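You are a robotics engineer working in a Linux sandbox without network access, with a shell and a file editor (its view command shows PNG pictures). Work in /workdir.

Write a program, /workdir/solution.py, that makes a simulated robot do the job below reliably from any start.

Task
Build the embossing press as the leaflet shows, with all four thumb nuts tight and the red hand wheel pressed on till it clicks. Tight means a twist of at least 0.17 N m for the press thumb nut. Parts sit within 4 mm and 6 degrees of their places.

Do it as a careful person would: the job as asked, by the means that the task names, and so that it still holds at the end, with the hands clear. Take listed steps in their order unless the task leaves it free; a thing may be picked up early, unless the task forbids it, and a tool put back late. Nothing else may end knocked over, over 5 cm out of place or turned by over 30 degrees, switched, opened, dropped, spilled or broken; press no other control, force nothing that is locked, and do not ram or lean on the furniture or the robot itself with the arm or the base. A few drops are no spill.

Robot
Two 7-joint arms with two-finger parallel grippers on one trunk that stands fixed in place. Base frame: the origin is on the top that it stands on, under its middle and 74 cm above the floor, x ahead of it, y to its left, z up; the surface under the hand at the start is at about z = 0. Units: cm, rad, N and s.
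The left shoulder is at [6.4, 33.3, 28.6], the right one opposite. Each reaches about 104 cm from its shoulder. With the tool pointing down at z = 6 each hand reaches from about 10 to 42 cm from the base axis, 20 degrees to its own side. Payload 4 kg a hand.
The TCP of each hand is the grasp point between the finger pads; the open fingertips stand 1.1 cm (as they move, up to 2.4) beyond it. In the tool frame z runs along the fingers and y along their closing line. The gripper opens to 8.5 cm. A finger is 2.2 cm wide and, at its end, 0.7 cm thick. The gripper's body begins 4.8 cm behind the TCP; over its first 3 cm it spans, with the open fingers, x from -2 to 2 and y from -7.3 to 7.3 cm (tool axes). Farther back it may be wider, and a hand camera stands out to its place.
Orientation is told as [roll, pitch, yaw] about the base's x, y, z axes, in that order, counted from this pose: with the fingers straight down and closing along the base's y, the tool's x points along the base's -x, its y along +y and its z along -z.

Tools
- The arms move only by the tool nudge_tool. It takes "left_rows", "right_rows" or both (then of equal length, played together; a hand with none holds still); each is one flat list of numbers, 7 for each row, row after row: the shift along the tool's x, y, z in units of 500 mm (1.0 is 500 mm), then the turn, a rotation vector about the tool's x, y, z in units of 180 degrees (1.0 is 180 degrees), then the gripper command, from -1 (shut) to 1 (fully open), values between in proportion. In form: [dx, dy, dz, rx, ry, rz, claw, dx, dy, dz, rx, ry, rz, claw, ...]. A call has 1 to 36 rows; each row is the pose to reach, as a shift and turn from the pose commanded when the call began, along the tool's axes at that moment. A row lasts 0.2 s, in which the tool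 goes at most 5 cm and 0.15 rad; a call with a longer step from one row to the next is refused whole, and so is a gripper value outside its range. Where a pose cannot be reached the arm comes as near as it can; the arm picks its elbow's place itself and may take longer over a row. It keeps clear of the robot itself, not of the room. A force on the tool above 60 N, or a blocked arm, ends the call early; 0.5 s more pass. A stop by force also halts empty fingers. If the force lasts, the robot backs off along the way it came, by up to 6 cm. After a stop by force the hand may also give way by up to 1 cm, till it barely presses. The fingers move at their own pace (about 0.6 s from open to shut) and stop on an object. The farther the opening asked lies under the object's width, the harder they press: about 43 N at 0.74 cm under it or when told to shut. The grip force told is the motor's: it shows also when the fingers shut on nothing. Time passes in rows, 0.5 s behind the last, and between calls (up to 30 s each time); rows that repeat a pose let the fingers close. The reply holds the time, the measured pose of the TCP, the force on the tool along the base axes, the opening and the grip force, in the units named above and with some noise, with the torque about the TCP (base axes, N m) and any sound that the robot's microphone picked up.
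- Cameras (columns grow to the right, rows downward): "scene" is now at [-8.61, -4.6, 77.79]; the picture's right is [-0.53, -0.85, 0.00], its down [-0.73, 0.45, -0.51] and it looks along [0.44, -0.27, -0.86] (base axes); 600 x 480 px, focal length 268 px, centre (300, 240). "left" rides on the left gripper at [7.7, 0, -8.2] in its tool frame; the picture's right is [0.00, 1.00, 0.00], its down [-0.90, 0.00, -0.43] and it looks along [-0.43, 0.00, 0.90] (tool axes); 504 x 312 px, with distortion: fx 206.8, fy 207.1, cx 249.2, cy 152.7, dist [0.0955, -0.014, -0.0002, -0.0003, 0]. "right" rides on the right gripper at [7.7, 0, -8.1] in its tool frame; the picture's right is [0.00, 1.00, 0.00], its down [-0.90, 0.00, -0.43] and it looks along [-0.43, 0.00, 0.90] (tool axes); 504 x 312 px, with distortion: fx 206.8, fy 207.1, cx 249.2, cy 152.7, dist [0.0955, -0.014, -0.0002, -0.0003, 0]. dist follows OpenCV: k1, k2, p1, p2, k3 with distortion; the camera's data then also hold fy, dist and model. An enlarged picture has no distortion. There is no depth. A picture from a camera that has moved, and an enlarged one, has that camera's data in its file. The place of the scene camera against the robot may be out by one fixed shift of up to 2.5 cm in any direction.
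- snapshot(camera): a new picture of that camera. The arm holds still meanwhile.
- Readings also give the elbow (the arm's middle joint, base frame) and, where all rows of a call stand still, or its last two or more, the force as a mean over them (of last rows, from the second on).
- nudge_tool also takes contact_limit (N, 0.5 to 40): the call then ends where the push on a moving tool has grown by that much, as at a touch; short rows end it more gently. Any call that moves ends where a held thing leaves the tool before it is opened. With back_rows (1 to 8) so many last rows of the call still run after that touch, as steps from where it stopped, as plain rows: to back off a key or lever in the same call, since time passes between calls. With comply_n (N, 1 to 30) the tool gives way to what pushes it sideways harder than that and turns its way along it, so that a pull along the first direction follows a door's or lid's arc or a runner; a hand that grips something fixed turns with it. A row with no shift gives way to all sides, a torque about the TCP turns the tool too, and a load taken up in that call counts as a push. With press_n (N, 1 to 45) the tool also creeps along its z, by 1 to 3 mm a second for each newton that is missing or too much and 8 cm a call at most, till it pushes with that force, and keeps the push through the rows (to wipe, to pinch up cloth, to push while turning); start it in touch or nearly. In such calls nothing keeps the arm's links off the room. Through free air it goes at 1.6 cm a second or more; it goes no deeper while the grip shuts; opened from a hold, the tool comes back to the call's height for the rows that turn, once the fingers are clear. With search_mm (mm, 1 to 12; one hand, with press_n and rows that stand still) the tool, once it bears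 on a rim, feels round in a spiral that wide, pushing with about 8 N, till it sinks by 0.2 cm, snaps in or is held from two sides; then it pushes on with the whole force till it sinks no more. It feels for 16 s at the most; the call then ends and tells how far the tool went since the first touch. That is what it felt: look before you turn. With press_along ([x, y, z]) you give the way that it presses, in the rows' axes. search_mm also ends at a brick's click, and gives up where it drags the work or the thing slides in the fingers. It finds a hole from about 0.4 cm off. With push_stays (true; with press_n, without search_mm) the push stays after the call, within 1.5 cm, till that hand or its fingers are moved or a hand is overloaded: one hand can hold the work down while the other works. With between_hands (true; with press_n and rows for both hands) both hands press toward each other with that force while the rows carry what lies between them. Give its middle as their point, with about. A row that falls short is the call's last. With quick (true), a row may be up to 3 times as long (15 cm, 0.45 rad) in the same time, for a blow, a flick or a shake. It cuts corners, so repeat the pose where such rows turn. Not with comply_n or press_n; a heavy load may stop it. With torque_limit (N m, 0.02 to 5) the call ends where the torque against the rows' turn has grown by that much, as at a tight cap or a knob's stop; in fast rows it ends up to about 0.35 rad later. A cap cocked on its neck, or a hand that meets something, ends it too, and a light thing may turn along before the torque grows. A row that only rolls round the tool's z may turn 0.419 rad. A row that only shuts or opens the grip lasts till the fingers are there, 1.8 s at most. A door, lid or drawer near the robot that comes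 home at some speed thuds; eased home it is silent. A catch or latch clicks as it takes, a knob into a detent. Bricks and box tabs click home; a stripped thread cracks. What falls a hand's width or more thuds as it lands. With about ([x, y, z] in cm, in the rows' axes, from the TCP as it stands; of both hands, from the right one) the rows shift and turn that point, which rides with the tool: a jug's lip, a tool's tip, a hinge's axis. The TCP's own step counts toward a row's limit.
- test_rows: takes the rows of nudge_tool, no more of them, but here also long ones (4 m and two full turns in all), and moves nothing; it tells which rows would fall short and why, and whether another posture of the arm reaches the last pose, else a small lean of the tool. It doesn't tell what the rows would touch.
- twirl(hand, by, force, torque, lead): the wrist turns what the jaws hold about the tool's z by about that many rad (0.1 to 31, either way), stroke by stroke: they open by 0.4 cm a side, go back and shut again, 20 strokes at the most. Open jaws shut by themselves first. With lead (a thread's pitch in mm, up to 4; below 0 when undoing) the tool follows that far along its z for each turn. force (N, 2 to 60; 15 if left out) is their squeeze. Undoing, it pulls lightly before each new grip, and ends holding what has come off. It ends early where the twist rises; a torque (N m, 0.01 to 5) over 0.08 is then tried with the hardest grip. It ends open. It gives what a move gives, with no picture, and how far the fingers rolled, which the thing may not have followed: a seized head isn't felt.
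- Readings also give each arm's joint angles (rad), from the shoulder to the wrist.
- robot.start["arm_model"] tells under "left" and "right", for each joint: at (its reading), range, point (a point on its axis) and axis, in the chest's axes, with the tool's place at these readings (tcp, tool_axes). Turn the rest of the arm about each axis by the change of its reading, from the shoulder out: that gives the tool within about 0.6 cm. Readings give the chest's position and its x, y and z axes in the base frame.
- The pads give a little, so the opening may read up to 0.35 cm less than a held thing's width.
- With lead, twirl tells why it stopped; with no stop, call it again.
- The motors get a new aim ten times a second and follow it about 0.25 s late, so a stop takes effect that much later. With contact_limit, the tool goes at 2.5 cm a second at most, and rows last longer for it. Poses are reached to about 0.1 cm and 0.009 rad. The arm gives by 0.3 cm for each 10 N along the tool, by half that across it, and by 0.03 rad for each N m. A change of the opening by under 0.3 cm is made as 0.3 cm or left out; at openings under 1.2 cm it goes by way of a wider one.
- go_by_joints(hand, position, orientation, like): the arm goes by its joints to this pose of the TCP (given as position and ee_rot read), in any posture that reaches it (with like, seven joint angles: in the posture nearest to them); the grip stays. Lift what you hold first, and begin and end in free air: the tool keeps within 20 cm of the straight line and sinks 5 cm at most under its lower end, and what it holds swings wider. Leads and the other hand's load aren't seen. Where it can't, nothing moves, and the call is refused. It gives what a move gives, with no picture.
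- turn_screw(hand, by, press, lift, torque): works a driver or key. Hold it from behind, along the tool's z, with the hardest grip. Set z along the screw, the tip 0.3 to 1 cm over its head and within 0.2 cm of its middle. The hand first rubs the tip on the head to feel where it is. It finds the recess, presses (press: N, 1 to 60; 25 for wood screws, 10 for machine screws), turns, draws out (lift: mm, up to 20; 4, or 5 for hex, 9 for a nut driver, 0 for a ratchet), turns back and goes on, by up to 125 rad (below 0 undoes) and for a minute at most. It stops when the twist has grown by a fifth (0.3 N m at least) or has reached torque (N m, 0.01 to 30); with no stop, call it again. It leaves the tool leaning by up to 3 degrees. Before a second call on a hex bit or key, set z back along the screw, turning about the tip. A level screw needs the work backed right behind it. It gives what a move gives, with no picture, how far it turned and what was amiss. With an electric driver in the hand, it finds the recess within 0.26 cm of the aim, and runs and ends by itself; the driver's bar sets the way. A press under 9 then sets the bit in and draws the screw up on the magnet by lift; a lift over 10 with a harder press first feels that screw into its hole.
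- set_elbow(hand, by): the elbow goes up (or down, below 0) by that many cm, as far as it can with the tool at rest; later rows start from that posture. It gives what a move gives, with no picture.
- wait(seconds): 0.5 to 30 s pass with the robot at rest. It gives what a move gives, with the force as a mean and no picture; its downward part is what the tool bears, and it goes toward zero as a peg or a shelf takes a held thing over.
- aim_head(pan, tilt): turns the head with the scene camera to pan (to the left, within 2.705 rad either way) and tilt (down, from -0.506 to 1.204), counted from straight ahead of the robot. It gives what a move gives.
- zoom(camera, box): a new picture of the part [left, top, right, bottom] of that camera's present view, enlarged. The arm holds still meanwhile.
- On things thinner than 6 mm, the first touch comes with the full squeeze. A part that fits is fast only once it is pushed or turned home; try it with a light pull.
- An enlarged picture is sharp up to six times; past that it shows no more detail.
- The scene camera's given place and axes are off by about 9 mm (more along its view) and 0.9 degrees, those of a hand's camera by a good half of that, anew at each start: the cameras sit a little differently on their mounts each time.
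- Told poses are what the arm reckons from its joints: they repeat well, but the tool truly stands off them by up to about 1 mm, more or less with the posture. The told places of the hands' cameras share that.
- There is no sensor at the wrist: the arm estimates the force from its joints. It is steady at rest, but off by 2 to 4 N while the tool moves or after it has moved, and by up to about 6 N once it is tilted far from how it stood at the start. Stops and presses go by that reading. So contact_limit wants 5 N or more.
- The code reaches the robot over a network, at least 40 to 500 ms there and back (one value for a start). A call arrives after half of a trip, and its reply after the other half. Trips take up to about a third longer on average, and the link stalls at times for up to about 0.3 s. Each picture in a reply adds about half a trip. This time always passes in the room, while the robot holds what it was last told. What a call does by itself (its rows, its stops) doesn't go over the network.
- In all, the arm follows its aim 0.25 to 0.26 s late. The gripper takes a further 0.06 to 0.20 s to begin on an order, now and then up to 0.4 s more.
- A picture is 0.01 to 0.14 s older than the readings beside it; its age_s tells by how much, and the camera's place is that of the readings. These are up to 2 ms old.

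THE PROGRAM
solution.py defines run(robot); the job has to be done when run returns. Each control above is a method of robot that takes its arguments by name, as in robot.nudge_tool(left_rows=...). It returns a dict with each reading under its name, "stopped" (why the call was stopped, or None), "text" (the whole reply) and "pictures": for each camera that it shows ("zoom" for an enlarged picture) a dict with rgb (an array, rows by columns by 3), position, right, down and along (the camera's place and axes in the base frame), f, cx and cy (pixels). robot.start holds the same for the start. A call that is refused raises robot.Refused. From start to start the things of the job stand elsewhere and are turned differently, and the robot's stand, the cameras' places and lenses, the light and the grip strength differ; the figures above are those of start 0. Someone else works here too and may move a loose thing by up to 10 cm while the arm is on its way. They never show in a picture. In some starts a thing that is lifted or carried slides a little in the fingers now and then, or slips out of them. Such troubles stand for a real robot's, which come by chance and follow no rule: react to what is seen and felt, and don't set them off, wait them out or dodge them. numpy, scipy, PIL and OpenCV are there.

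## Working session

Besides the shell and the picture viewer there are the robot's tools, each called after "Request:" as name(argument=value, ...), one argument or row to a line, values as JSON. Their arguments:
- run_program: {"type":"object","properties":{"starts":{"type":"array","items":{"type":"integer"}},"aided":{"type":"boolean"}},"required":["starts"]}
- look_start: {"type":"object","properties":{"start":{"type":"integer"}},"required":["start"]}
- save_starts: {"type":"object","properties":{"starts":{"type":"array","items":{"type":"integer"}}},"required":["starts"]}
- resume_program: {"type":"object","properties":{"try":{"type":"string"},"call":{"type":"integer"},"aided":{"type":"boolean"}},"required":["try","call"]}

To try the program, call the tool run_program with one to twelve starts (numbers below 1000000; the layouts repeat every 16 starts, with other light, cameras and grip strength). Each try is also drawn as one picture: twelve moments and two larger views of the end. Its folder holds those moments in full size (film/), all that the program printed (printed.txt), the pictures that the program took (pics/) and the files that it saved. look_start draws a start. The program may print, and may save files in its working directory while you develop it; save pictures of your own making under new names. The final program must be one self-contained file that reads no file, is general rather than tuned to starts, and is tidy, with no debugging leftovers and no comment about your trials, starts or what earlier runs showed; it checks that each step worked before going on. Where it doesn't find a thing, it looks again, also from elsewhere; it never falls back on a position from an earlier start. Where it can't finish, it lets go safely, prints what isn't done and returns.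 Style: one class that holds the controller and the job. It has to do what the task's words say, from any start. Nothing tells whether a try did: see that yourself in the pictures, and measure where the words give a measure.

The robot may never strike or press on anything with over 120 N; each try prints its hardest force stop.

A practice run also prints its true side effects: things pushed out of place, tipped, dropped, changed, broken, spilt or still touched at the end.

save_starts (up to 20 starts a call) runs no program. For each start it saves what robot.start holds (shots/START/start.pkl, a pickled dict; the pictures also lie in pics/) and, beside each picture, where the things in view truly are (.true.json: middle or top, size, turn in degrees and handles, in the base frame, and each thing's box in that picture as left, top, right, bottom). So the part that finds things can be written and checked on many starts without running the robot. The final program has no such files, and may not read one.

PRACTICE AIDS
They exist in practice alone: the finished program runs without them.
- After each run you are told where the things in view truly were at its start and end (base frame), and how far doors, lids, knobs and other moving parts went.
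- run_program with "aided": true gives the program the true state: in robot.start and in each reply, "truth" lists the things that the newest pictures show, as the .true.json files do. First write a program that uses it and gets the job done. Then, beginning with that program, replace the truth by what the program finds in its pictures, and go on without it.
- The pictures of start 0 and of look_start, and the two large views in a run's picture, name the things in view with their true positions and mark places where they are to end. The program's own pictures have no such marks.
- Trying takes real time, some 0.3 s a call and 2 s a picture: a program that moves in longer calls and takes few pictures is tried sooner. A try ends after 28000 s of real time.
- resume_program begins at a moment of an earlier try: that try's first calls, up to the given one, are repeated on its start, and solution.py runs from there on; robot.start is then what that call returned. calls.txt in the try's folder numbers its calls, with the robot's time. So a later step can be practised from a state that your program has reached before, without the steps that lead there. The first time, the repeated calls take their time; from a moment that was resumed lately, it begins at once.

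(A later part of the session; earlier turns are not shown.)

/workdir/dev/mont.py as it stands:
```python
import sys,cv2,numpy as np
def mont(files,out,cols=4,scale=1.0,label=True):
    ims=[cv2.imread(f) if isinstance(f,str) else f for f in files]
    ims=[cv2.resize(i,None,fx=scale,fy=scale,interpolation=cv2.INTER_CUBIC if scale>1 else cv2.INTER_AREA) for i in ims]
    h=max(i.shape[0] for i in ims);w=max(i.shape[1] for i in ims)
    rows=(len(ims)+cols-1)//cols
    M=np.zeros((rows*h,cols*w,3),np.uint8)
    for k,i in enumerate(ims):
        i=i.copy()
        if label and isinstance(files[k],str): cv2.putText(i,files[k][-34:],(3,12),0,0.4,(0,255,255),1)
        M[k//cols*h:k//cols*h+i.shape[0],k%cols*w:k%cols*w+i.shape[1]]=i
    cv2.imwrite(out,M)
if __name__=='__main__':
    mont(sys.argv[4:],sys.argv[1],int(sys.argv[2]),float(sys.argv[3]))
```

Request:
run_program(
  starts=[83,84,85,86,87,88,89,90],
)

```text
start 83: the program ran to its end; ended at 1331 s after 552 calls; force stops 0; side effects: none; picture: runs/030_start83/film.png
truly, at the start (base frame, cm): embossing press base middle [26.6, -41.2, 6.3], turned 107.0 degrees; teal side frame middle [21.6, -72.5, 5.0], turned 90.0 degrees; orange pressure block middle [19.0, -59.5, 1.7], turned 90.0 degrees; teal side frame middle [21.5, -67.0, 5.0], turned 90.0 degrees; orange pressure block middle [24.5, -59.5, 1.7], turned 90.0 degrees; steel roller middle [31.0, -65.0, 2.4], turned 106.0 degrees; black drive roller middle [38.5, -64.8, 2.4], turned -100.0 degrees; white press bed middle [32.7, -21.9, 1.9], turned 91.0 degrees; brass star die middle [38.0, -14.5, 1.6], turned 91.0 degrees; teal top plate middle [18.6, -18.9, 2.1], turned 91.0 degrees; press thumb nut middle [16.9, -7.7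, 1.3], turned 91.0 degrees; press thumb nut middle [22.7, -7.5, 1.3], turned 91.0 degrees; press thumb nut middle [28.5, -7.4, 1.3], turned 91.0 degrees; press thumb nut middle [34.3, -7.3, 1.3], turned 91.0 degrees; red hand wheel middle [29.5, -14.0, 1.7], turned 91.0 degrees; iron type holder middle [6.0, -64.0, 1.1], turned 90.0 degrees
truly, at the end (base frame, cm): embossing press base middle [35.8, -41.1, 6.3], turned -106.0 degrees; teal side frame middle [34.8, -45.1, 5.8], turned 74.0 degrees; orange pressure block middle [34.7, -45.1, 9.0], turned 74.0 degrees; teal side frame middle [37.0, -37.2, 5.8], turned 74.0 degrees; steel roller middle [35.9, -41.1, 3.3], turned -16.0 degrees; white press bed middle [35.8, -41.1, 5.3], turned -106.0 degrees; brass star die middle [30.9, -39.8, 5.5], turned 74.0 degrees; teal top plate middle [35.8, -41.2, 11.7], turned 74.0 degrees; press thumb nut middle [39.5, -37.9, 12.2], turned -10.0 degrees; press thumb nut middle [32.2, -44.4, 12.2], turned 6.0 degrees; press thumb nut middle [37.2, -45.8, 12.2], turned 5.0 degrees; press thumb nut middle [34.4, -36.5, 12.2], turned 10.0 degrees; red hand wheel middle [34.1, -47.5, 7.3], turned 164.0 degrees; press roller tray middle [30.1, -64.9, 0.9], turned 90.0 degrees; press bed tray middle [28.0, -15.2, 0.8], turned 91.0 degrees; iron type holder middle [6.0, -64.0, 1.1], turned 90.0 degrees
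Setback: the block slipped out of the fingers.
Setback: the nut slipped out of the fingers.
Setback: the fingers met something on the way to the nut.
The press is built.

start 84: the program ran to its end; ended at 963 s after 348 calls; force stops 0; side effects: none; picture: runs/030_start84/film.png
truly, at the start (base frame, cm): embossing press base middle [43.8, 25.0, 6.3], turned 83.0 degrees; teal side frame middle [12.5, 5.1, 5.0], turned 42.0 degrees; orange pressure block middle [20.5, 15.6, 1.7], turned 42.0 degrees; teal side frame middle [16.6, 8.7, 5.0], turned 42.0 degrees; orange pressure block middle [24.2, 11.5, 1.7], turned 42.0 degrees; steel roller middle [24.4, 3.0, 2.4], turned 57.0 degrees; black drive roller middle [29.4, -2.6, 2.4], turned -148.0 degrees; white press bed middle [61.3, 37.9, 1.9], turned 47.0 degrees; brass star die middle [70.3, 39.5, 1.6], turned 47.0 degrees; teal top plate middle [53.2, 49.8, 2.1], turned 47.0 degrees; press thumb nut middle [59.8, 59.1, 1.3], turned 47.0 degrees; press thumb nut middle [64.1, 55.2, 1.3], turned 47.0 degrees; press thumb nut middle [68.3, 51.2, 1.3], turned 47.0 degrees; press thumb nut middle [72.6, 47.3, 1.3], turned 47.0 degrees; red hand wheel middle [64.5, 45.8, 1.7], turned 47.0 degrees; roller handle middle [43.9, 56.6, 2.5], turned 45.0 degrees
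truly, at the end (base frame, cm): embossing press base middle [43.8, 25.0, 6.3], turned 83.0 degrees; teal side frame middle [44.4, 29.1, 5.8], turned 82.0 degrees; orange pressure block middle [20.5, 15.6, 1.7], turned 42.0 degrees; teal side frame middle [43.3, 21.0, 5.8], turned 82.0 degrees; orange pressure block middle [24.2, 11.5, 1.7], turned 42.0 degrees; steel roller middle [43.9, 25.0, 3.3], turned 172.0 degrees; black drive roller middle [29.4, -2.6, 2.4], turned -49.0 degrees; white press bed middle [54.8, 32.4, 0.5], turned 46.0 degrees; brass star die middle [70.3, 39.5, 1.6], turned 47.0 degrees; teal top plate middle [53.3, 49.7, 2.1], turned 47.0 degrees; press thumb nut middle [59.8, 59.1, 1.3], turned 47.0 degrees; press thumb nut middle [64.1, 55.2, 1.3], turned 47.0 degrees; press thumb nut middle [68.3, 51.2, 1.3], turned 47.0 degrees; press thumb nut middle [72.6, 47.3, 1.3], turned 47.0 degrees; red hand wheel middle [64.5, 45.8, 1.7], turned 47.0 degrees; roller handle middle [43.9, 56.6, 2.5], turned 45.0 degrees
Setback: the bed slipped out of the fingers.
Setback: the fingers met something on the way to the bed.
Setback: the fingers met something on the way to the bed.
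Setback: the fingers met something on the way to the bed.
Setback: the fingers met something on the way to the bed.
Setback: the fingers met something on the way to the bed.
Setback: the fingers met something on the way to the bed.
Setback: the fingers met something on the way to the bed.
Setback: the fingers met something on the way to the bed.
Setback: the fingers met something on the way to the bed.
Setback: the fingers met something on the way to the bed.
Setback: the fingers met something on the way to the bed.
Not done: fit the bed, fit the die, fit the drive roller, centre the bed, fit the block, fit the block, fit the top plate, fit the nut, fit the nut, fit the nut, fit the nut, fit the wheel.

start 85: the program ran to its end; ended at 1171 s after 514 calls; force stops 0; side effects: none; picture: runs/030_start85/film.png
truly, at the start (base frame, cm): embossing press base middle [23.4, -39.9, 6.3], turned -55.0 degrees; teal side frame middle [21.9, -73.3, 5.0], turned 88.0 degrees; orange pressure block middle [20.0, -60.2, 1.7], turned 88.0 degrees; teal side frame middle [22.2, -67.8, 5.0], turned 88.0 degrees; orange pressure block middle [25.5, -60.4, 1.7], turned 88.0 degrees; steel roller middle [31.7, -66.2, 2.4], turned 103.0 degrees; black drive roller middle [39.2, -66.4, 2.4], turned -102.0 degrees; white press bed middle [29.7, -17.6, 1.9], turned 89.0 degrees; brass star die middle [35.3, -10.4, 1.6], turned 89.0 degrees; teal top plate middle [15.7, -14.2, 2.1], turned 89.0 degrees; press thumb nut middle [14.4, -2.9, 1.3], turned 89.0 degrees; press thumb nut middle [20.2, -2.9, 1.3], turned 89.0 degrees; press thumb nut middle [26.0, -3.0, 1.3], turned 89.0 degrees; press thumb nut middle [31.8, -3.1, 1.3], turned 89.0 degrees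; red hand wheel middle [26.8, -9.6, 1.7], turned 89.0 degrees; iron type holder middle [6.0, -64.0, 1.1], turned 90.0 degrees
truly, at the end (base frame, cm): embossing press base middle [34.5, -42.8, 6.3], turned -109.0 degrees; teal side frame middle [33.1, -46.7, 5.8], turned 71.0 degrees; orange pressure block middle [33.1, -46.7, 9.0], turned 71.0 degrees; teal side frame middle [35.9, -38.9, 5.8], turned 71.0 degrees; steel roller middle [34.5, -42.8, 3.3], turned 161.0 degrees; white press bed middle [34.7, -42.9, 5.3], turned -110.0 degrees; brass star die middle [29.9, -41.2, 5.5], turned 71.0 degrees; teal top plate middle [34.6, -42.8, 11.7], turned 71.0 degrees; press thumb nut middle [38.3, -39.8, 12.2], turned 10.0 degrees; press thumb nut middle [30.7, -45.8, 12.2], turned -24.0 degrees; press thumb nut middle [35.6, -47.5, 12.2], turned 19.0 degrees; press thumb nut middle [33.4, -38.1, 12.2], turned 40.0 degrees; red hand wheel middle [32.3, -49.0, 7.3], turned 161.0 degrees; press roller tray middle [30.8, -66.1, 0.9], turned 88.0 degrees; iron type holder middle [6.0, -64.0, 1.1], turned 90.0 degrees; press bed tray middle [25.0, -10.7, 0.8], turned 89.0 degrees
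Setback: the drive roller slipped out of the fingers.
Setback: row 1 steps farther than a row can; nothing moved.
Setback: the jaws missed the nut.
The press is built.

start 86: the program ran to its end; ended at 1287 s after 542 calls; force stops 0; side effects: none; picture: runs/030_start86/film.png
truly, at the start (base frame, cm): embossing press base middle [27.0, -36.4, 6.3], turned -101.0 degrees; teal side frame middle [22.6, -73.3, 5.0], turned 93.0 degrees; teal side frame middle [22.4, -67.8, 5.0], turned 93.0 degrees; orange pressure block middle [25.0, -60.2, 1.7], turned 93.0 degrees; steel roller middle [31.8, -65.4, 2.4], turned 108.0 degrees; black drive roller middle [39.3, -65.0, 2.4], turned -97.0 degrees; white press bed middle [33.5, -19.2, 1.9], turned 96.0 degrees; brass star die middle [38.2, -11.4, 1.6], turned 96.0 degrees; teal top plate middle [19.2, -17.3, 2.1], turned 96.0 degrees; press thumb nut middle [16.6, -6.2, 1.3], turned 96.0 degrees; press thumb nut middle [22.4, -5.7, 1.3], turned 96.0 degrees; press thumb nut middle [28.1, -5.1, 1.3], turned 96.0 degrees; press thumb nut middle [33.9, -4.5, 1.3], turned 96.0 degrees; red hand wheel middle [29.7, -11.6, 1.7], turned 96.0 degrees; press bed tray middle [28.3, -12.9, 0.8], turned 96.0 degrees; press roller tray middle [30.8, -65.4, 0.9], turned 93.0 degrees
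truly, at the end (base frame, cm): embossing press base middle [35.1, -40.2, 6.3], turned -103.0 degrees; teal side frame middle [34.2, -44.2, 5.8], turned 77.0 degrees; orange pressure block middle [34.2, -44.3, 9.0], turned 77.0 degrees; teal side frame middle [36.1, -36.2, 5.8], turned 76.0 degrees; steel roller middle [35.2, -40.1, 3.3], turned 167.0 degrees; white press bed middle [35.0, -40.2, 5.3], turned -103.0 degrees; brass star die middle [30.0, -39.0, 5.5], turned -103.0 degrees; teal top plate middle [35.2, -40.2, 11.7], turned 76.0 degrees; press thumb nut middle [38.6, -36.9, 12.2], turned 23.0 degrees; press thumb nut middle [31.6, -43.6, 12.2], turned 17.0 degrees; press thumb nut middle [33.6, -35.7, 12.2], turned 53.0 degrees; press thumb nut middle [36.7, -44.8, 12.2], turned 26.0 degrees; red hand wheel middle [33.6, -46.6, 7.3], turned 166.0 degrees; press roller tray middle [30.8, -65.4, 0.9], turned 93.0 degrees; press bed tray middle [28.3, -12.9, 0.8], turned 96.0 degrees; iron type holder middle [6.0, -64.0, 1.1], turned 90.0 degrees
Setback: the die slipped out of the fingers.
Setback: stopped in row 1 (right hand): the held thing left the tool; the commanded pose is now the measured one.
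Setback: the top plate slipped out of the fingers.
The press is built.

start 87: the program ran to its end; ended at 1457 s after 669 calls; force stops 0; side effects: none; picture: runs/030_start87/film.png
truly, at the start (base frame, cm): embossing press base middle [25.4, -37.3, 6.3], turned 154.0 degrees; teal side frame middle [19.9, -70.3, 5.0], turned 90.0 degrees; orange pressure block middle [23.0, -57.3, 1.7], turned 90.0 degrees; steel roller middle [29.4, -62.8, 2.4], turned 105.0 degrees; black drive roller middle [36.9, -62.8, 2.4], turned -100.0 degrees; white press bed middle [34.4, -16.4, 1.9], turned 89.0 degrees; brass star die middle [40.1, -9.2, 1.6], turned 89.0 degrees; teal top plate middle [20.5, -12.7, 2.1], turned 89.0 degrees; press thumb nut middle [19.3, -1.4, 1.3], turned 89.0 degrees; press thumb nut middle [25.1, -1.6, 1.3], turned 89.0 degrees; press thumb nut middle [30.9, -1.7, 1.3], turned 89.0 degrees; press thumb nut middle [36.7, -1.8, 1.3], turned 89.0 degrees; red hand wheel middle [31.6, -8.3, 1.7], turned 89.0 degrees; press roller tray middle [28.4, -62.8, 0.9], turned 90.0 degrees; press bed tray middle [30.1, -9.5, 0.8], turned 89.0 degrees; iron type holder middle [6.0, -64.0, 1.1], turned 90.0 degrees
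truly, at the end (base frame, cm): embossing press base middle [35.2, -39.0, 6.3], turned -102.0 degrees; teal side frame middle [34.4, -43.0, 5.8], turned 78.0 degrees; orange pressure block middle [34.3, -43.0, 9.0], turned 78.0 degrees; teal side frame middle [36.1, -35.0, 5.8], turned -102.0 degrees; steel roller middle [35.2, -38.9, 3.3], turned -12.0 degrees; white press bed middle [35.3, -39.0, 5.3], turned -102.0 degrees; brass star die middle [30.3, -38.0, 5.5], turned 78.0 degrees; teal top plate middle [35.2, -39.0, 11.7], turned 78.0 degrees; press thumb nut middle [38.6, -35.6, 12.2], turned 11.0 degrees; press thumb nut middle [31.9, -42.5, 12.2], turned 11.0 degrees; press thumb nut middle [36.9, -43.6, 12.2], turned 16.0 degrees; press thumb nut middle [33.5, -34.5, 12.2], turned 57.0 degrees; red hand wheel middle [33.8, -45.4, 7.3], turned 168.0 degrees; press roller tray middle [28.4, -62.8, 0.9], turned 90.0 degrees; press bed tray middle [30.1, -9.5, 0.8], turned 89.0 degrees; iron type holder middle [6.0, -64.0, 1.1], turned 90.0 degrees
Setback: the frame slipped out of the fingers.
Setback: the die slipped out of the fingers.
Setback: the block slipped out of the fingers.
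Setback: the jaws missed the block.
The press is built.

start 88: the program ran to its end; ended at 1130 s after 526 calls; force stops 0; side effects: none; picture: runs/030_start88/film.png
truly, at the start (base frame, cm): embossing press base middle [29.4, -38.7, 6.3], turned -132.0 degrees; teal side frame middle [20.5, -70.3, 5.0], turned 88.0 degrees; orange pressure block middle [18.3, -57.2, 1.7], turned 88.0 degrees; teal side frame middle [20.6, -64.8, 5.0], turned 88.0 degrees; orange pressure block middle [23.8, -57.4, 1.7], turned 88.0 degrees; steel roller middle [30.2, -63.1, 2.4], turned 104.0 degrees; black drive roller middle [37.7, -63.2, 2.4], turned -101.0 degrees; white press bed middle [35.4, -19.4, 1.9], turned 90.0 degrees; brass star die middle [40.9, -12.1, 1.6], turned 90.0 degrees; teal top plate middle [21.4, -16.2, 2.1], turned 90.0 degrees; press thumb nut middle [19.8, -4.9, 1.3], turned 90.0 degrees; press thumb nut middle [25.6, -4.9, 1.3], turned 90.0 degrees; press thumb nut middle [31.4, -4.8, 1.3], turned 90.0 degrees; press thumb nut middle [37.2, -4.8, 1.3], turned 90.0 degrees; red hand wheel middle [32.4, -11.4, 1.7], turned 90.0 degrees; press roller tray middle [29.2, -63.0, 0.9], turned 88.0 degrees
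truly, at the end (base frame, cm): embossing press base middle [35.4, -39.5, 6.3], turned -104.0 degrees; teal side frame middle [34.4, -43.5, 5.8], turned 76.0 degrees; orange pressure block middle [34.4, -43.5, 9.0], turned 76.0 degrees; teal side frame middle [36.4, -35.5, 5.8], turned 76.0 degrees; steel roller middle [35.4, -39.5, 3.3], turned 166.0 degrees; white press bed middle [35.4, -39.5, 5.3], turned -104.0 degrees; brass star die middle [30.4, -38.2, 5.5], turned 76.0 degrees; teal top plate middle [35.4, -39.4, 11.7], turned 76.0 degrees; press thumb nut middle [38.9, -36.1, 12.2], turned 20.0 degrees; press thumb nut middle [31.9, -42.8, 12.2], turned 16.0 degrees; press thumb nut middle [33.8, -34.9, 12.2], turned 40.0 degrees; press thumb nut middle [36.9, -44.1, 12.2], turned 20.0 degrees; red hand wheel middle [33.8, -45.9, 7.3], turned 166.0 degrees; press roller tray middle [29.2, -63.0, 0.9], turned 88.0 degrees; press bed tray middle [30.9, -12.6, 0.8], turned 90.0 degrees; iron type holder middle [6.0, -64.0, 1.1], turned 90.0 degrees
Setback: the drive roller slipped out of the fingers.
Setback: the top plate slipped out of the fingers.
The press is built.

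start 89: the program ran to its end; ended at 2280 s after 1025 calls; force stops 0; side effects: none; picture: runs/030_start89/film.png
truly, at the start (base frame, cm): embossing press base middle [20.5, -39.2, 6.3], turned -14.0 degrees; teal side frame middle [19.5, -70.8, 5.0], turned 92.0 degrees; orange pressure block middle [16.6, -57.9, 1.7], turned 92.0 degrees; teal side frame middle [19.4, -65.3, 5.0], turned 92.0 degrees; orange pressure block middle [22.1, -57.7, 1.7], turned 92.0 degrees; steel roller middle [28.8, -62.9, 2.4], turned 108.0 degrees; black drive roller middle [36.3, -62.6, 2.4], turned -98.0 degrees; white press bed middle [33.8, -19.1, 1.9], turned 98.0 degrees; brass star die middle [38.3, -11.2, 1.6], turned 98.0 degrees; teal top plate middle [19.5, -17.7, 2.1], turned 98.0 degrees; press thumb nut middle [16.5, -6.7, 1.3], turned 98.0 degrees; press thumb nut middle [22.2, -5.9, 1.3], turned 98.0 degrees; press thumb nut middle [28.0, -5.2, 1.3], turned 98.0 degrees; press thumb nut middle [33.7, -4.4, 1.3], turned 98.0 degrees; red hand wheel middle [29.7, -11.6, 1.7], turned 98.0 degrees; press roller tray middle [27.8, -63.0, 0.9], turned 92.0 degrees
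truly, at the end (base frame, cm): embossing press base middle [35.7, -39.0, 6.3], turned -101.0 degrees; teal side frame middle [35.0, -43.0, 5.8], turned 80.0 degrees; orange pressure block middle [35.0, -43.0, 9.0], turned 79.0 degrees; teal side frame middle [36.5, -34.9, 5.8], turned 79.0 degrees; steel roller middle [35.7, -38.9, 3.3], turned -11.0 degrees; white press bed middle [35.6, -38.9, 5.3], turned -101.0 degrees; brass star die middle [30.6, -38.0, 5.5], turned 79.0 degrees; teal top plate middle [35.7, -39.0, 11.7], turned 79.0 degrees; press thumb nut middle [39.0, -35.4, 12.2], turned 29.0 degrees; press thumb nut middle [32.4, -42.5, 12.2], turned 30.0 degrees; press thumb nut middle [33.9, -34.5, 12.2], turned 56.0 degrees; press thumb nut middle [37.5, -43.5, 12.2], turned 29.0 degrees; red hand wheel middle [34.5, -45.4, 7.3], turned 169.0 degrees; press roller tray middle [27.9, -63.0, 0.9], turned 92.0 degrees; press bed tray middle [28.4, -13.0, 0.8], turned 98.0 degrees; iron type holder middle [6.0, -64.0, 1.1], turned 90.0 degrees
Setback: the die is not where it was.
Setback: the die is not where it was.
Setback: the fingers met something on the way to the die.
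Setback: the die is not where it was.
Setback: the fingers met something on the way to the die.
Setback: the die is not where it was.
Setback: the die is not where it was.
Setback: the die slipped out of the fingers.
The press is built.

start 90: the program ran to its end; ended at 1222 s after 575 calls; force stops 0; side effects: none; picture: runs/030_start90/film.png
truly, at the start (base frame, cm): embossing press base middle [19.7, -40.4, 6.3], turned 0.0 degrees; teal side frame middle [21.5, -73.9, 5.0], turned 86.0 degrees; orange pressure block middle [19.8, -60.8, 1.7], turned 86.0 degrees; teal side frame middle [21.8, -68.4, 5.0], turned 86.0 degrees; orange pressure block middle [25.3, -61.1, 1.7], turned 86.0 degrees; steel roller middle [31.4, -67.0, 2.4], turned 102.0 degrees; black drive roller middle [38.9, -67.4, 2.4], turned -103.0 degrees; white press bed middle [31.5, -20.6, 1.9], turned 85.0 degrees; brass star die middle [37.6, -13.8, 1.6], turned 85.0 degrees; teal top plate middle [17.8, -16.1, 2.1], turned 85.0 degrees; press thumb nut middle [17.3, -4.7, 1.3], turned 85.0 degrees; press thumb nut middle [23.1, -5.2, 1.3], turned 85.0 degrees; press thumb nut middle [28.9, -5.7, 1.3], turned 85.0 degrees; press thumb nut middle [34.7, -6.2, 1.3], turned 85.0 degrees; red hand wheel middle [29.2, -12.4, 1.7], turned 85.0 degrees; press roller tray middle [30.4, -67.0, 0.9], turned 86.0 degrees
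truly, at the end (base frame, cm): embossing press base middle [34.5, -42.0, 6.3], turned -107.0 degrees; teal side frame middle [33.3, -45.9, 5.8], turned 73.0 degrees; orange pressure block middle [33.3, -45.9, 9.0], turned 73.0 degrees; teal side frame middle [35.7, -38.1, 5.8], turned 73.0 degrees; steel roller middle [34.5, -41.9, 3.3], turned -17.0 degrees; white press bed middle [34.4, -42.0, 5.3], turned -107.0 degrees; brass star die middle [29.6, -40.5, 5.5], turned 73.0 degrees; teal top plate middle [34.6, -42.0, 11.7], turned 73.0 degrees; press thumb nut middle [38.2, -38.9, 12.2], turned 6.0 degrees; press thumb nut middle [30.8, -45.2, 12.2], turned -3.0 degrees; press thumb nut middle [35.8, -46.7, 12.2], turned -9.0 degrees; press thumb nut middle [33.3, -37.4, 12.2], turned 9.0 degrees; red hand wheel middle [32.6, -48.3, 7.3], turned 163.0 degrees; press roller tray middle [30.4, -67.0, 0.9], turned 86.0 degrees; press bed tray middle [27.6, -13.4, 0.8], turned 85.0 degrees; iron type holder middle [6.0, -64.0, 1.1], turned 90.0 degrees
Setback: the base slipped out of the fingers.
Setback: stopped in row 4 (right hand): the held thing left the tool; the commanded pose is now the measured one.
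Setback: the frame slipped out of the fingers.
Setback: the nut slipped out of the fingers.
Setback: the fingers met something on the way to the nut.
Setback: the nut slipped out of the fingers.
The press is built.
```

```bash
cd /workdir; f() { grep -v -E " track |spare|find " runs/030_start$1/log.txt | awk -v a=$2 -v b=$3 '$1>=a && $1<=b' | cut -c1-165; }; for s in 83 84 85 86 87 88 89 90; do echo "== $s $(grep DROPS runs/030_start$s/log.txt | cut -c12-)"; grep -E "FORCED|PRINT Set" runs/030_start$s/log.txt | awk '{printf "%s:%s ", $1, ($3=="FORCED"?"DROP":"sb")}'; echo; done; echo 84; f 84 160 260 | head -30
```

```text
== 83  DROPS {'block': [0.86], 'nut': [0.81]}
236:DROP 238:sb 324:DROP 326:sb 351:sb 
== 84  DROPS {'nut': [0.43], 'bed': [0.31]}
144:DROP 146:sb 170:sb 185:sb 203:sb 221:sb 239:sb 257:sb 275:sb 293:sb 311:sb 329:sb 347:sb 
== 85  DROPS {'drive roller': [0.35], 'top plate': [0.22]}
197:DROP 199:sb 292:DROP 295:sb 402:sb 
== 86  DROPS {'die': [0.29], 'top plate': [0.84]}
202:DROP 204:sb 218:sb 332:DROP 334:sb 
== 87  DROPS {'frame': [0.67], 'block': [0.95]}
95:DROP 97:sb 252:sb 338:DROP 340:sb 397:sb 
== 88  DROPS {'drive roller': [0.95], 'top plate': [0.87]}
240:DROP 242:sb 311:DROP 313:sb 
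== 89  DROPS {'die': [0.23], 'wheel': [0.67]}
262:sb 334:sb 410:sb 482:sb 558:sb 573:sb 646:sb 724:DROP 726:sb 
== 90  DROPS {'frame': [0.48], 'nut': [0.26]}
54:sb 55:sb 108:DROP 110:sb 366:DROP 368:sb 381:sb 431:sb 
84
 163  387.4   examine bed [ 54.75 32.44  1.4  46.  180. ] -> [54.74 32.48 0.17 45.85 0. ] trust 1.05 ev 1328
 163  387.4 found bed [54.74 32.48 0.  45.85 0. ]
 167  413.8   recheck bed trust [0.96 0.22 0.53 0.26] score 0.96 [-0.  -0.03 0. ]
 170  421.5 PRINT Setback: the fingers met something on the way to the bed.
 171  423.5 === 6 fit the bed cpu 69
 178  434.2   examine bed [54.77 32.45 0.  45.86 0. ] -> [54.76 32.47 0.08 45.85 0. ] trust 1.02 ev 1158
 178  434.2 found bed [54.76 32.47 0.  45.85 0. ]
 178  434.2   plan bed 5.60 cost 5.76 hindrance 5.48
 178  434.2   plan bed 5.60 cost 5.76 hindrance 5.48
 182  455.8   recheck bed trust [1.02 0.27 0.53 0.29] score 1.02 [-0.02 -0.08 0. ]
 185  463.4 PRINT Setback: the fingers met something on the way to the bed.
 186  465.4 === 6 fit the bed cpu 80
 193  476.7   examine bed [54.8 32.4 0. 45.9 0. ] -> [54.75 32.45 0.09 45.89 0. ] trust 1.03 ev 1184
 193  476.7 found bed [54.75 32.45 0.  45.89 0. ]
 193  476.7   plan bed 5.60 cost 11.47 hindrance 10
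 193  476.7 set aside bed [54.75 32.45 0.  45.89 0. ]
 200  505.7   recheck bed trust [0.88 0.27 0.57 0.32] score 0.88 [ 0.03 -0.03 0. ]
 203  513.4 PRINT Setback: the fingers met something on the way to the bed.
 204  515.4 === 6 fit the bed cpu 96
 211  526.5   examine bed [54.8 32.45 0.  45.95 0. ] -> [54.75 32.46 0.05 45.81 0. ] trust 1.01 ev 1125
 211  526.5 found bed [54.75 32.46 0.  45.81 0. ]
 211  526.5   plan bed 5.60 cost 11.47 hindrance 10
 211  526.5 set aside bed [54.75 32.46 0.  45.81 0. ]
 215  541.1   plan bed 5.60 cost 5.20 hindrance 5
 215  541.1   plan bed 5.60 cost 5.10 hindrance 5
 215  541.1   plan bed 5.60 cost 5.20 hindrance 5
 215  541.1   plan bed 5.60 cost 5.10 hindrance 5
 215  541.1   plan bed 5.60 cost 5.10 hindrance 5
 218  566.2   recheck bed trust [1.03 0.19 0.6 0.27] score 1.03 [ 0.  -0.06 0. ]
 221  574.0 PRINT Setback: the fingers met something on the way to the bed.
```

```bash
cd /workdir && f() { grep -v -E " track |spare|find " runs/030_start$1/log.txt | awk -v a=$2 -v b=$3 '$1>=a && $1<=b' | cut -c1-165; }; echo 85; f 85 286 300; f 85 392 425; echo 86; f 86 200 222;  echo 90; f 90 40 70; echo 89; f 89 250 345; cd runs; python3 /workdir/dev/mont.py /workdir/dev/m.png 3 0.56 030_start84/fit_0167.jpg 030_start84/fit_0200.jpg 030_start89/fit_0262.jpg $(ls 030_start89/fit_026[5-9].jpg 030_start89/fit_027[0-9].jpg | head -3)
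```

```text
85
 290  671.0 take top plate 1.00 (0.98) lean 20.63 radial 21.48
 292  675.1 FORCED DROP top plate [ 19.74 -20.16  3.08 85.58  0.36]
 295  677.9 REFUSED nudge_tool row 1 steps farther than a row can; nothing moved [] []
 295  677.9 PRINT Setback: row 1 steps farther than a row can; nothing moved.
 295  677.9 put down [ 15.75 -14.19  0.6  89.38  0. ]
 394  910.6   recheck nut trust [0.88] score 0.83 [-0.27 0.13 0. ]
 402  925.4 PRINT Setback: the jaws missed the nut.
 403  927.6 === 15 fit the nut cpu 70
 409  943.4   examine nut [19.95 -2.77 0.6  0.  0. ] -> [ 15.25 -7.03  0.55 118.42  2.77] trust 1.07 ev 405
 409  943.4 found nut [ 15.25  -7.03  0.63 -179.31  2.77]
 413  960.0   recheck nut trust [0.95] score 0.95 [-0.02 -0.07 0. ]
 419  971.3 take nut 2.40 (2.35) lean 2.71 radial 27.68
 421  975.5 carry by joints
86
 200  490.6 take die 4.80 (4.8) lean 0.37 radial 38.62
 202  494.8 FORCED DROP die [ 35.98 -19.42  2.99 90.16  0.29]
 204  497.9 PRINT Setback: the die slipped out of the fingers.
 205  500.4 === 7 fit the die cpu 39
 211  510.8   examine die [ 34.96 -22.95  3.01 87.41  0.23] -> [ 35.86 -19.92  0.7  90.83  0. ] trust 0.98 ev 466
 211  510.8 found die [ 35.86 -19.92  0.6  90.83  0. ]
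 214  530.1   recheck die trust [1.01 0.49] score 1.01 [-0.03 0.01 0. ]
 218  540.4 # nudge_tool | row 1: the held thing left the tool
 218  540.4 PRINT Setback: row 1: the held thing left the tool.
 219  543.1 === 7 fit the die cpu 48
 219  543.1   plan die 4.80 cost 8.14 hindrance 5
 219  543.1   plan die 4.80 cost 8.14 hindrance 5
 222  558.5   recheck die trust [0.8 0.46] score 0.80 [0.57 0.01 0.01]
90
  43   91.7   examine die [ 37.64 -13.7  1.4  85.11  0. ] -> [ 37.61 -13.7  1.42 84.76  0. ] trust 0.96 ev 455
  43   91.7 found die [ 37.61 -13.7  1.4  84.76  0. ]
  43   91.7 station [ 34.65 -42.34  0.  -108.05  0. ] 30.13 from [ 19.65 -40.34  0.  -0.02  0. ]
  43   91.7 === 2 set up the base cpu 25
  43   91.7   plan base 0.94 cost inf hindrance inf
  43   91.7   plan base 0.94 cost inf hindrance inf
  43   91.7   plan base 0.94 cost inf hindrance inf
  47  111.7   recheck base trust [0.9] score 0.81 [-0.04 0.15 -0. ]
  53  125.6 take base 6.60 (6.6) lean 34.32 radial 18.49
  54  130.5 # nudge_tool | row 20: the held thing left the tool
  54  130.5 PRINT Setback: the base slipped out of the fingers.
  55  132.0 # nudge_tool | row 4: the held thing left the tool
  55  132.0 PRINT Setback: row 4: the held thing left the tool.
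  62  150.1   examine base [ 32.13 -42.59  0.15 -1.37  1.18] -> [ 31.88 -40.37 -0.02 45.87  0. ] trust 1.00 ev 2011
  62  150.1 found base [ 31.88 -40.37  0.  45.87  0. ]
  62  150.1 === 2 set up the base cpu 32
  66  159.9   recheck base trust [0.95] score 0.90 [ 0.01 0.01 -0. ]
89
 252  573.7 lower bed True 0 0.07
 255  576.1 === 7 fit the die cpu 87
 255  576.1 set aside die [ 5.56 -72.69  2.15 88.45 62.47]
 262  598.1   recheck die trust [0.27] score 0.22 [0. 0. 0.]
 262  598.1 PRINT Setback: the die is not where it was.
 263  600.5 === 7 fit the die cpu 96
 269  611.5   examine die [ 5.56 -72.69  2.15 88.45 62.47] -> [ 6.7 -73.7  -0.08 -90.46 104.7 ] trust 0.72 ev 99
 279  632.9   examine die [ 5.73 -72.89  2.8 127.23 90. ] -> [ 5.58 -72.68  2.  87.51 63.52] trust 0.72 ev 135
 298  674.7   examine die [ 38.26 -10.63  0.4  97.62  0. ] -> [ 38.34 -11.06  1.39 97.61  0. ] trust 1.00 ev 459
 305  689.7   examine die [ 40.03 -11.47  2.8 176.45 90. ] -> [ 38.34 -11.08  1.49 97.66  0. ] trust 0.93 ev 438
 324  735.5   examine die [ 37.3 -11.41  0.4 174.26  0. ] -> [ 38.35 -11.06  1.45 97.5  0. ] trust 1.03 ev 487
 328  746.7 found die [ 5.58 -72.68  2.17 87.51 63.52]
 328  746.7 set aside die [ 5.58 -72.68  2.17 87.51 63.52]
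 331  752.4   plan die 3.20 cost 3.11 hindrance 3
 331  752.4   plan die 3.20 cost 5.97 hindrance 5
 331  752.4   plan die 3.20 cost 5.48 hindrance 5
 331  752.4   plan die 3.20 cost 3.11 hindrance 3
 331  752.4   plan die 3.20 cost 5.97 hindrance 5
 331  752.4   plan die 3.20 cost 5.03 hindrance 5
 331  752.4   plan die 3.20 cost 5.48 hindrance 5
 334  770.4   recheck die trust [0.24] score 0.18 [0. 0. 0.]
 334  770.4 PRINT Setback: the die is not where it was.
 335  772.6 === 7 fit the die cpu 157
 341  783.5   examine die [ 5.58 -72.68  2.17 87.51 63.52] -> [ 5.89 -72.61  2.13 94.8  62.59] trust 0.72 ev 132
```

View /workdir/dev/m.png

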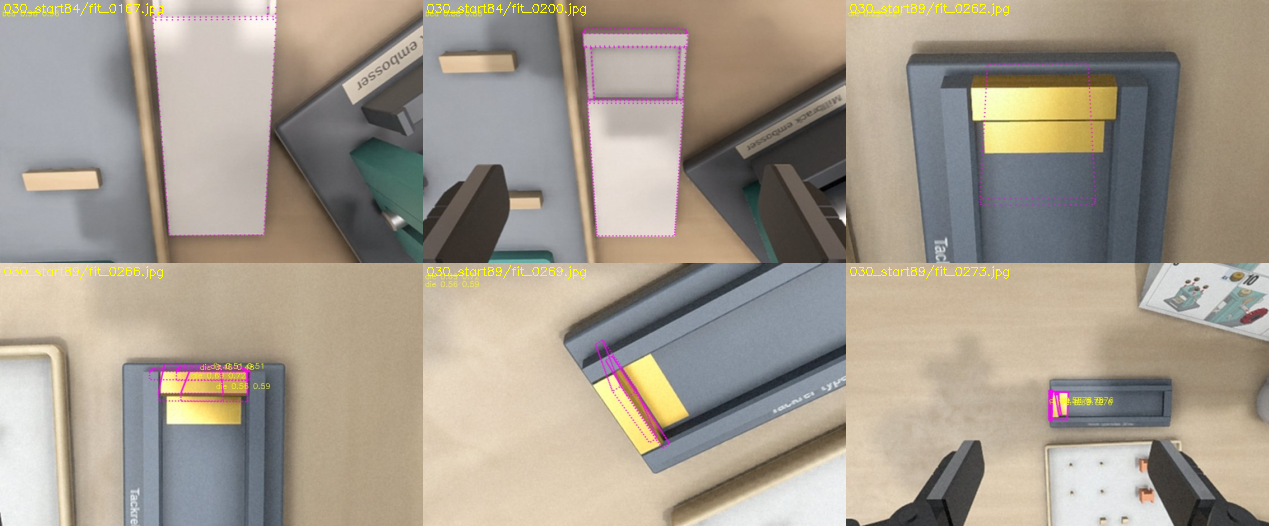

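```bash
cd /workdir && head -24 runs/030_start89/log.txt | cut -c1-220; grep -h survey runs/030*/log.txt runs/024*/log.txt | grep die | cut -c13-220; cd runs/030_start89; ls fit* | head -16 | xargs
```

```text
   0    0.0 DROPS {'die': [0.23], 'wheel': [0.67]}
   0    0.0 === 0 find the base cpu 1
   6    9.8 survey base=0.99
  24   48.0   calibration 6 [-0.53 0.22 0.2  0.69 0.09 0.02] 0.0006
  24   48.0 === 1 find the parts cpu 6
  36   76.4 survey base=0.99 wheel=1.75 top p=1.10 steel=1.09 block=1.07 frame=1.06 block=1.04 frame=1.02 bed=1.00 nut=1.26 nut=1.23 nut=1.22 drive=0.86 nut=0.95 die=0.85
  36   76.4 find drive roller [ 35.85 -63.74  2.4  92.15  0. ]
  42   88.5   examine drive roller [ 35.85 -63.74  2.4  92.15  0. ] -> [ 36.4 -63.68  2.39 91.91  0. ] trust 1.02 ev 503
  42   88.5 found drive roller [ 36.4 -63.68  2.4  91.91  0. ]
  42   88.5 find die [ 6.19 -73.51  1.4  89.65  0. ]
  49  101.5   examine die [ 6.19 -73.51  1.4  89.65  0. ] -> [ 6.8 -73.21 -0.05 120.33 75.02] trust 0.73 ev 137
  59  123.8   examine die [ 5.59 -73.21  2.8  81.65 90. ] -> [ 5.56 -72.69  1.97 88.45 62.47] trust 0.72 ev 139
  78  166.4   examine die [ 38.3 -10.66  0.4  97.75  0. ] -> [ 38.36 -11.06  1.42 97.63  0. ] trust 0.99 ev 449
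  85  180.8   examine die [ 40.  -11.18  2.8 -110.97  90. ] -> [ 38.34 -11.1  1.52 97.69  0. ] trust 0.91 ev 422
 104  226.9   examine die [ 37.11 -11.79  0.4  9.2  0. ] -> [ 38.33 -11.03  1.37 97.59  0. ] trust 0.97 ev 423
 108  238.7 found die [ 5.56 -72.69  2.15 88.45 62.47]
 108  238.7 station [ 35.56 -39.15  0.  -101.77  0. ] 30.20 from [ 20.56 -39.15  0.  -13.77  0. ]
 108  238.7 === 2 set up the base cpu 75
 108  238.7   plan base 0.94 cost inf hindrance inf
 108  238.7   plan base 0.94 cost inf hindrance inf
 108  238.7   plan base 0.94 cost inf hindrance inf
 111  250.6   recheck base trust [0.95] score 0.90 [-0.01 0.03 0. ]
 117  264.1 take base 6.60 (6.6) lean 34.09 radial 17.45
 122  274.6   recheck base trust [0.91] score 0.81 [-0.02 -0.25 0.03]
survey base=1.01 wheel=1.73 top p=1.11 frame=1.08 bed=1.06 block=1.04 die=0.98 steel=0.96 block=0.95 frame=0.94 drive=0.92 nut=1.22 nut=1.15 nut=1.07 nut=1.07
survey base=1.05 wheel=1.75 top p=1.12 frame=1.10 bed=1.03 frame=1.03 block=1.01 steel=0.97 block=0.97 nut=1.20 die=0.84 drive=0.81 nut=1.07 nut=1.03 nut=0.91
survey base=0.92 wheel=1.74 top p=1.10 steel=1.09 frame=1.05 drive=1.05 block=1.02 block=1.01 bed=1.00 nut=1.28 frame=0.97 nut=1.18 nut=1.16 nut=1.01 die=1.00
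survey base=1.03 wheel=1.69 top p=1.11 bed=1.03 frame=1.03 block=1.02 die=0.99 block=0.99 frame=0.95 nut=1.22 steel=0.89 nut=1.18 nut=1.05 nut=0.98 drive=0.79
survey base=0.94 wheel=1.75 top p=1.12 frame=1.08 block=1.07 block=1.06 steel=1.04 bed=1.04 frame=0.99 nut=1.25 nut=1.16 drive=0.79 nut=1.07 nut=0.77 die=1.00
survey base=0.99 wheel=1.70 top p=1.13 frame=1.10 bed=1.04 frame=1.03 block=1.02 block=1.00 steel=0.99 nut=1.22 nut=1.21 die=0.90 nut=1.08 nut=1.07 drive=0.73
survey base=0.99 wheel=1.75 top p=1.10 steel=1.09 block=1.07 frame=1.06 block=1.04 frame=1.02 bed=1.00 nut=1.26 nut=1.23 nut=1.22 drive=0.86 nut=0.95 die=0.85
survey base=0.95 wheel=1.70 top p=1.10 steel=1.10 frame=1.06 frame=1.05 block=1.03 bed=1.03 block=0.96 nut=1.17 nut=1.15 die=0.77 nut=1.00 nut=0.93 drive=1.07
survey base=0.95 wheel=1.60 top p=1.01 block=0.98 frame=0.95 bed=0.95 block=0.94 steel=0.83 nut=1.13 nut=1.12 nut=1.11 frame=0.73 drive=0.72 nut=1.00 die=0.70
survey base=1.07 wheel=1.74 top p=1.10 steel=1.09 frame=1.07 block=1.07 frame=1.02 bed=1.00 nut=1.24 nut=1.15 nut=1.05 drive=0.72 nut=1.02 block=0.70 die=0.97
survey base=0.99 wheel=1.68 top p=1.14 frame=1.08 steel=1.07 bed=1.05 block=1.01 block=1.01 frame=0.96 nut=1.16 nut=1.12 nut=1.08 drive=0.74 nut=0.78 die=1.03
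survey base=0.91 wheel=1.68 top p=1.14 frame=1.07 bed=1.06 frame=1.05 block=1.04 drive=1.04 block=1.04 steel=1.02 nut=1.08 nut=1.06 nut=1.00 nut=0.95 die=1.00
survey base=1.00 wheel=1.76 top p=1.10 block=1.08 steel=1.07 frame=1.03 frame=1.02 nut=1.26 bed=0.95 nut=1.20 nut=1.19 drive=0.86 die=0.76 block=0.74 nut=1.03
survey base=0.97 wheel=1.75 top p=1.11 frame=1.08 block=1.06 steel=1.06 block=1.05 bed=1.04 frame=1.01 nut=1.21 nut=1.20 nut=1.15 die=0.83 nut=1.12 drive=0.96
survey base=0.93 wheel=1.74 top p=1.12 frame=1.08 block=1.08 steel=1.07 block=1.07 frame=1.03 bed=1.02 nut=1.27 nut=1.13 nut=1.08 drive=0.77 nut=1.07 die=0.98
fit_0006.jpg fit_0009.jpg fit_0012.jpg fit_0015.jpg fit_0018.jpg fit_0021.jpg fit_0024.jpg fit_0027.jpg fit_0030.jpg fit_0033.jpg fit_0036.jpg fit_0039.jpg fit_0042.jpg fit_0046.jpg fit_0049.jpg fit_0053.jpg
```

```bash
cd /workdir && f() { grep -v -E " track |spare|find " runs/030_start$1/log.txt | awk -v a=$2 -v b=$3 '$1>=a && $1<=b' | cut -c1-150; }; echo 87; f 87 244 275; f 87 380 410; echo 90; f 90 372 445
```

```text
87
 244  553.5 take die 4.81 (4.8) lean 0.42 radial 41.26
 247  561.1   bed at [-0.02 -0.25]
 251  566.1   bed at [-0.03 -0.35]
 252  567.4 # nudge_tool | row 2: the held thing left the tool
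 252  567.4 PRINT Setback: the die slipped out of the fingers.
 253  569.4 === 7 fit the die cpu 81
 259  580.8   examine die [ 29.85 -37.95  6.14 78.57  0.4 ] -> [ 30.07 -37.29  5.43 -102.46  2.79] trust 1.02 ev 439
 259  580.8 found die [ 30.07 -37.29  5.43 -102.46  2.79]
 259  580.8   plan die 4.80 cost 8.14 hindrance 2.99
 259  580.8   plan die 4.80 cost 8.14 hindrance 2.99
 262  602.0   recheck die trust [0.92 0.43] score 0.92 [ 0.01 -0.01 0. ]
 268  612.4 take die 4.81 (4.8) lean 2.72 radial 24.02
 271  620.1   bed at [-0.02 -0.3 ]
 275  625.1   bed at [-0.03 -0.39]
 382  857.2   examine block [ 33.62 -14.72  1.8  80.54 91.88] -> [ 33.61 -14.7  1.62 50.94 89.91] trust 0.88 ev 461
 382  857.2 found block [ 33.61 -14.7  1.6  50.94 89.91]
 382  857.2 set aside block [ 33.61 -14.7  1.6  50.94 89.91]
 389  904.3   recheck block trust [0.73] score 0.73 [-0.  0.06 0. ]
 397  916.8 PRINT Setback: the jaws missed the block.
 398  918.8 === 10 fit the block cpu 169
 404  927.3   examine block [ 33.52 -14.64  1.6  50.95 89.91] -> [ 31.8  -12.24  1.74 -128.92  87.67] trust 0.81 ev 382
 404  927.3 found block [ 31.8  -12.24  1.64 -128.92  87.67]
 404  927.3 set aside block [ 31.8  -12.24  1.64 -128.92  87.67]
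 408  946.9   plan block 2.20 cost 6.15 hindrance 3
 408  946.9   plan block 2.20 cost 6.28 hindrance 3
 408  946.9   plan block 2.20 cost 43.30 hindrance 43.20
 408  946.9   plan block 2.20 cost 6.15 hindrance 3
 408  946.9   plan block 2.20 cost 6.28 hindrance 3
 408  946.9   plan block 2.20 cost 43.30 hindrance 43.20
 408  946.9   plan block 2.20 cost 6.28 hindrance 3
90
 375  797.8   examine nut [ 34.  -17.84  3.41 -17.59  0.29] -> [ 34.04 -14.87  0.36 -17.21  2.35] trust 1.05 ev 351
 375  797.8 found nut [ 34.04 -14.87  0.63 134.71  2.35]
 378  821.1   recheck nut trust [0.9] score 0.86 [-0.01 0.01 -0. ]
 381  829.0 PRINT Setback: the fingers met something on the way to the nut.
 382  831.0 === 13 fit the nut cpu 82
 388  845.3   examine nut [ 34.04 -14.88  0.63 134.71  2.35] -> [ 34.1 -14.95  0.5  -0.27  0. ] trust 1.04 ev 373
 388  845.3 found nut [ 34.1 -14.95  0.6 -82.96  0. ]
 392  859.6   recheck nut trust [1.] score 1.00 [ 0.03 0.09 -0. ]
 398  869.9 take nut 2.35 (2.35) lean 0.13 radial 33.46
 406  888.3 # nudge_tool | the right : [0.07, -0.2, -1.03] / row 12: SANK
 406  888.3 lower nut True 1 1.58 0.57
 420  903.7 === 14 fit the nut cpu 91
 424  918.3   recheck nut trust [0.9] score 0.82 [-0.04 -0.07 0. ]
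 430  928.5 take nut 2.23 (2.35) lean 0.46 radial 35.55
 431  930.3 # nudge_tool | row 5: the held thing left the tool
 431  930.3 PRINT Setback: the nut slipped out of the fingers.
 432  932.5 === 14 fit the nut cpu 92
 438  946.2   examine nut [28.83 -5.61 2.17 0.  0. ] -> [28.83 -5.56 0.47 -0.4  0. ] trust 1.01 ev 339
 438  946.2 found nut [ 28.83 -5.56  0.6 -84.48  0. ]
 441  958.9   recheck nut trust [0.98] score 0.98 [ 0.05 0.09 -0. ]
```

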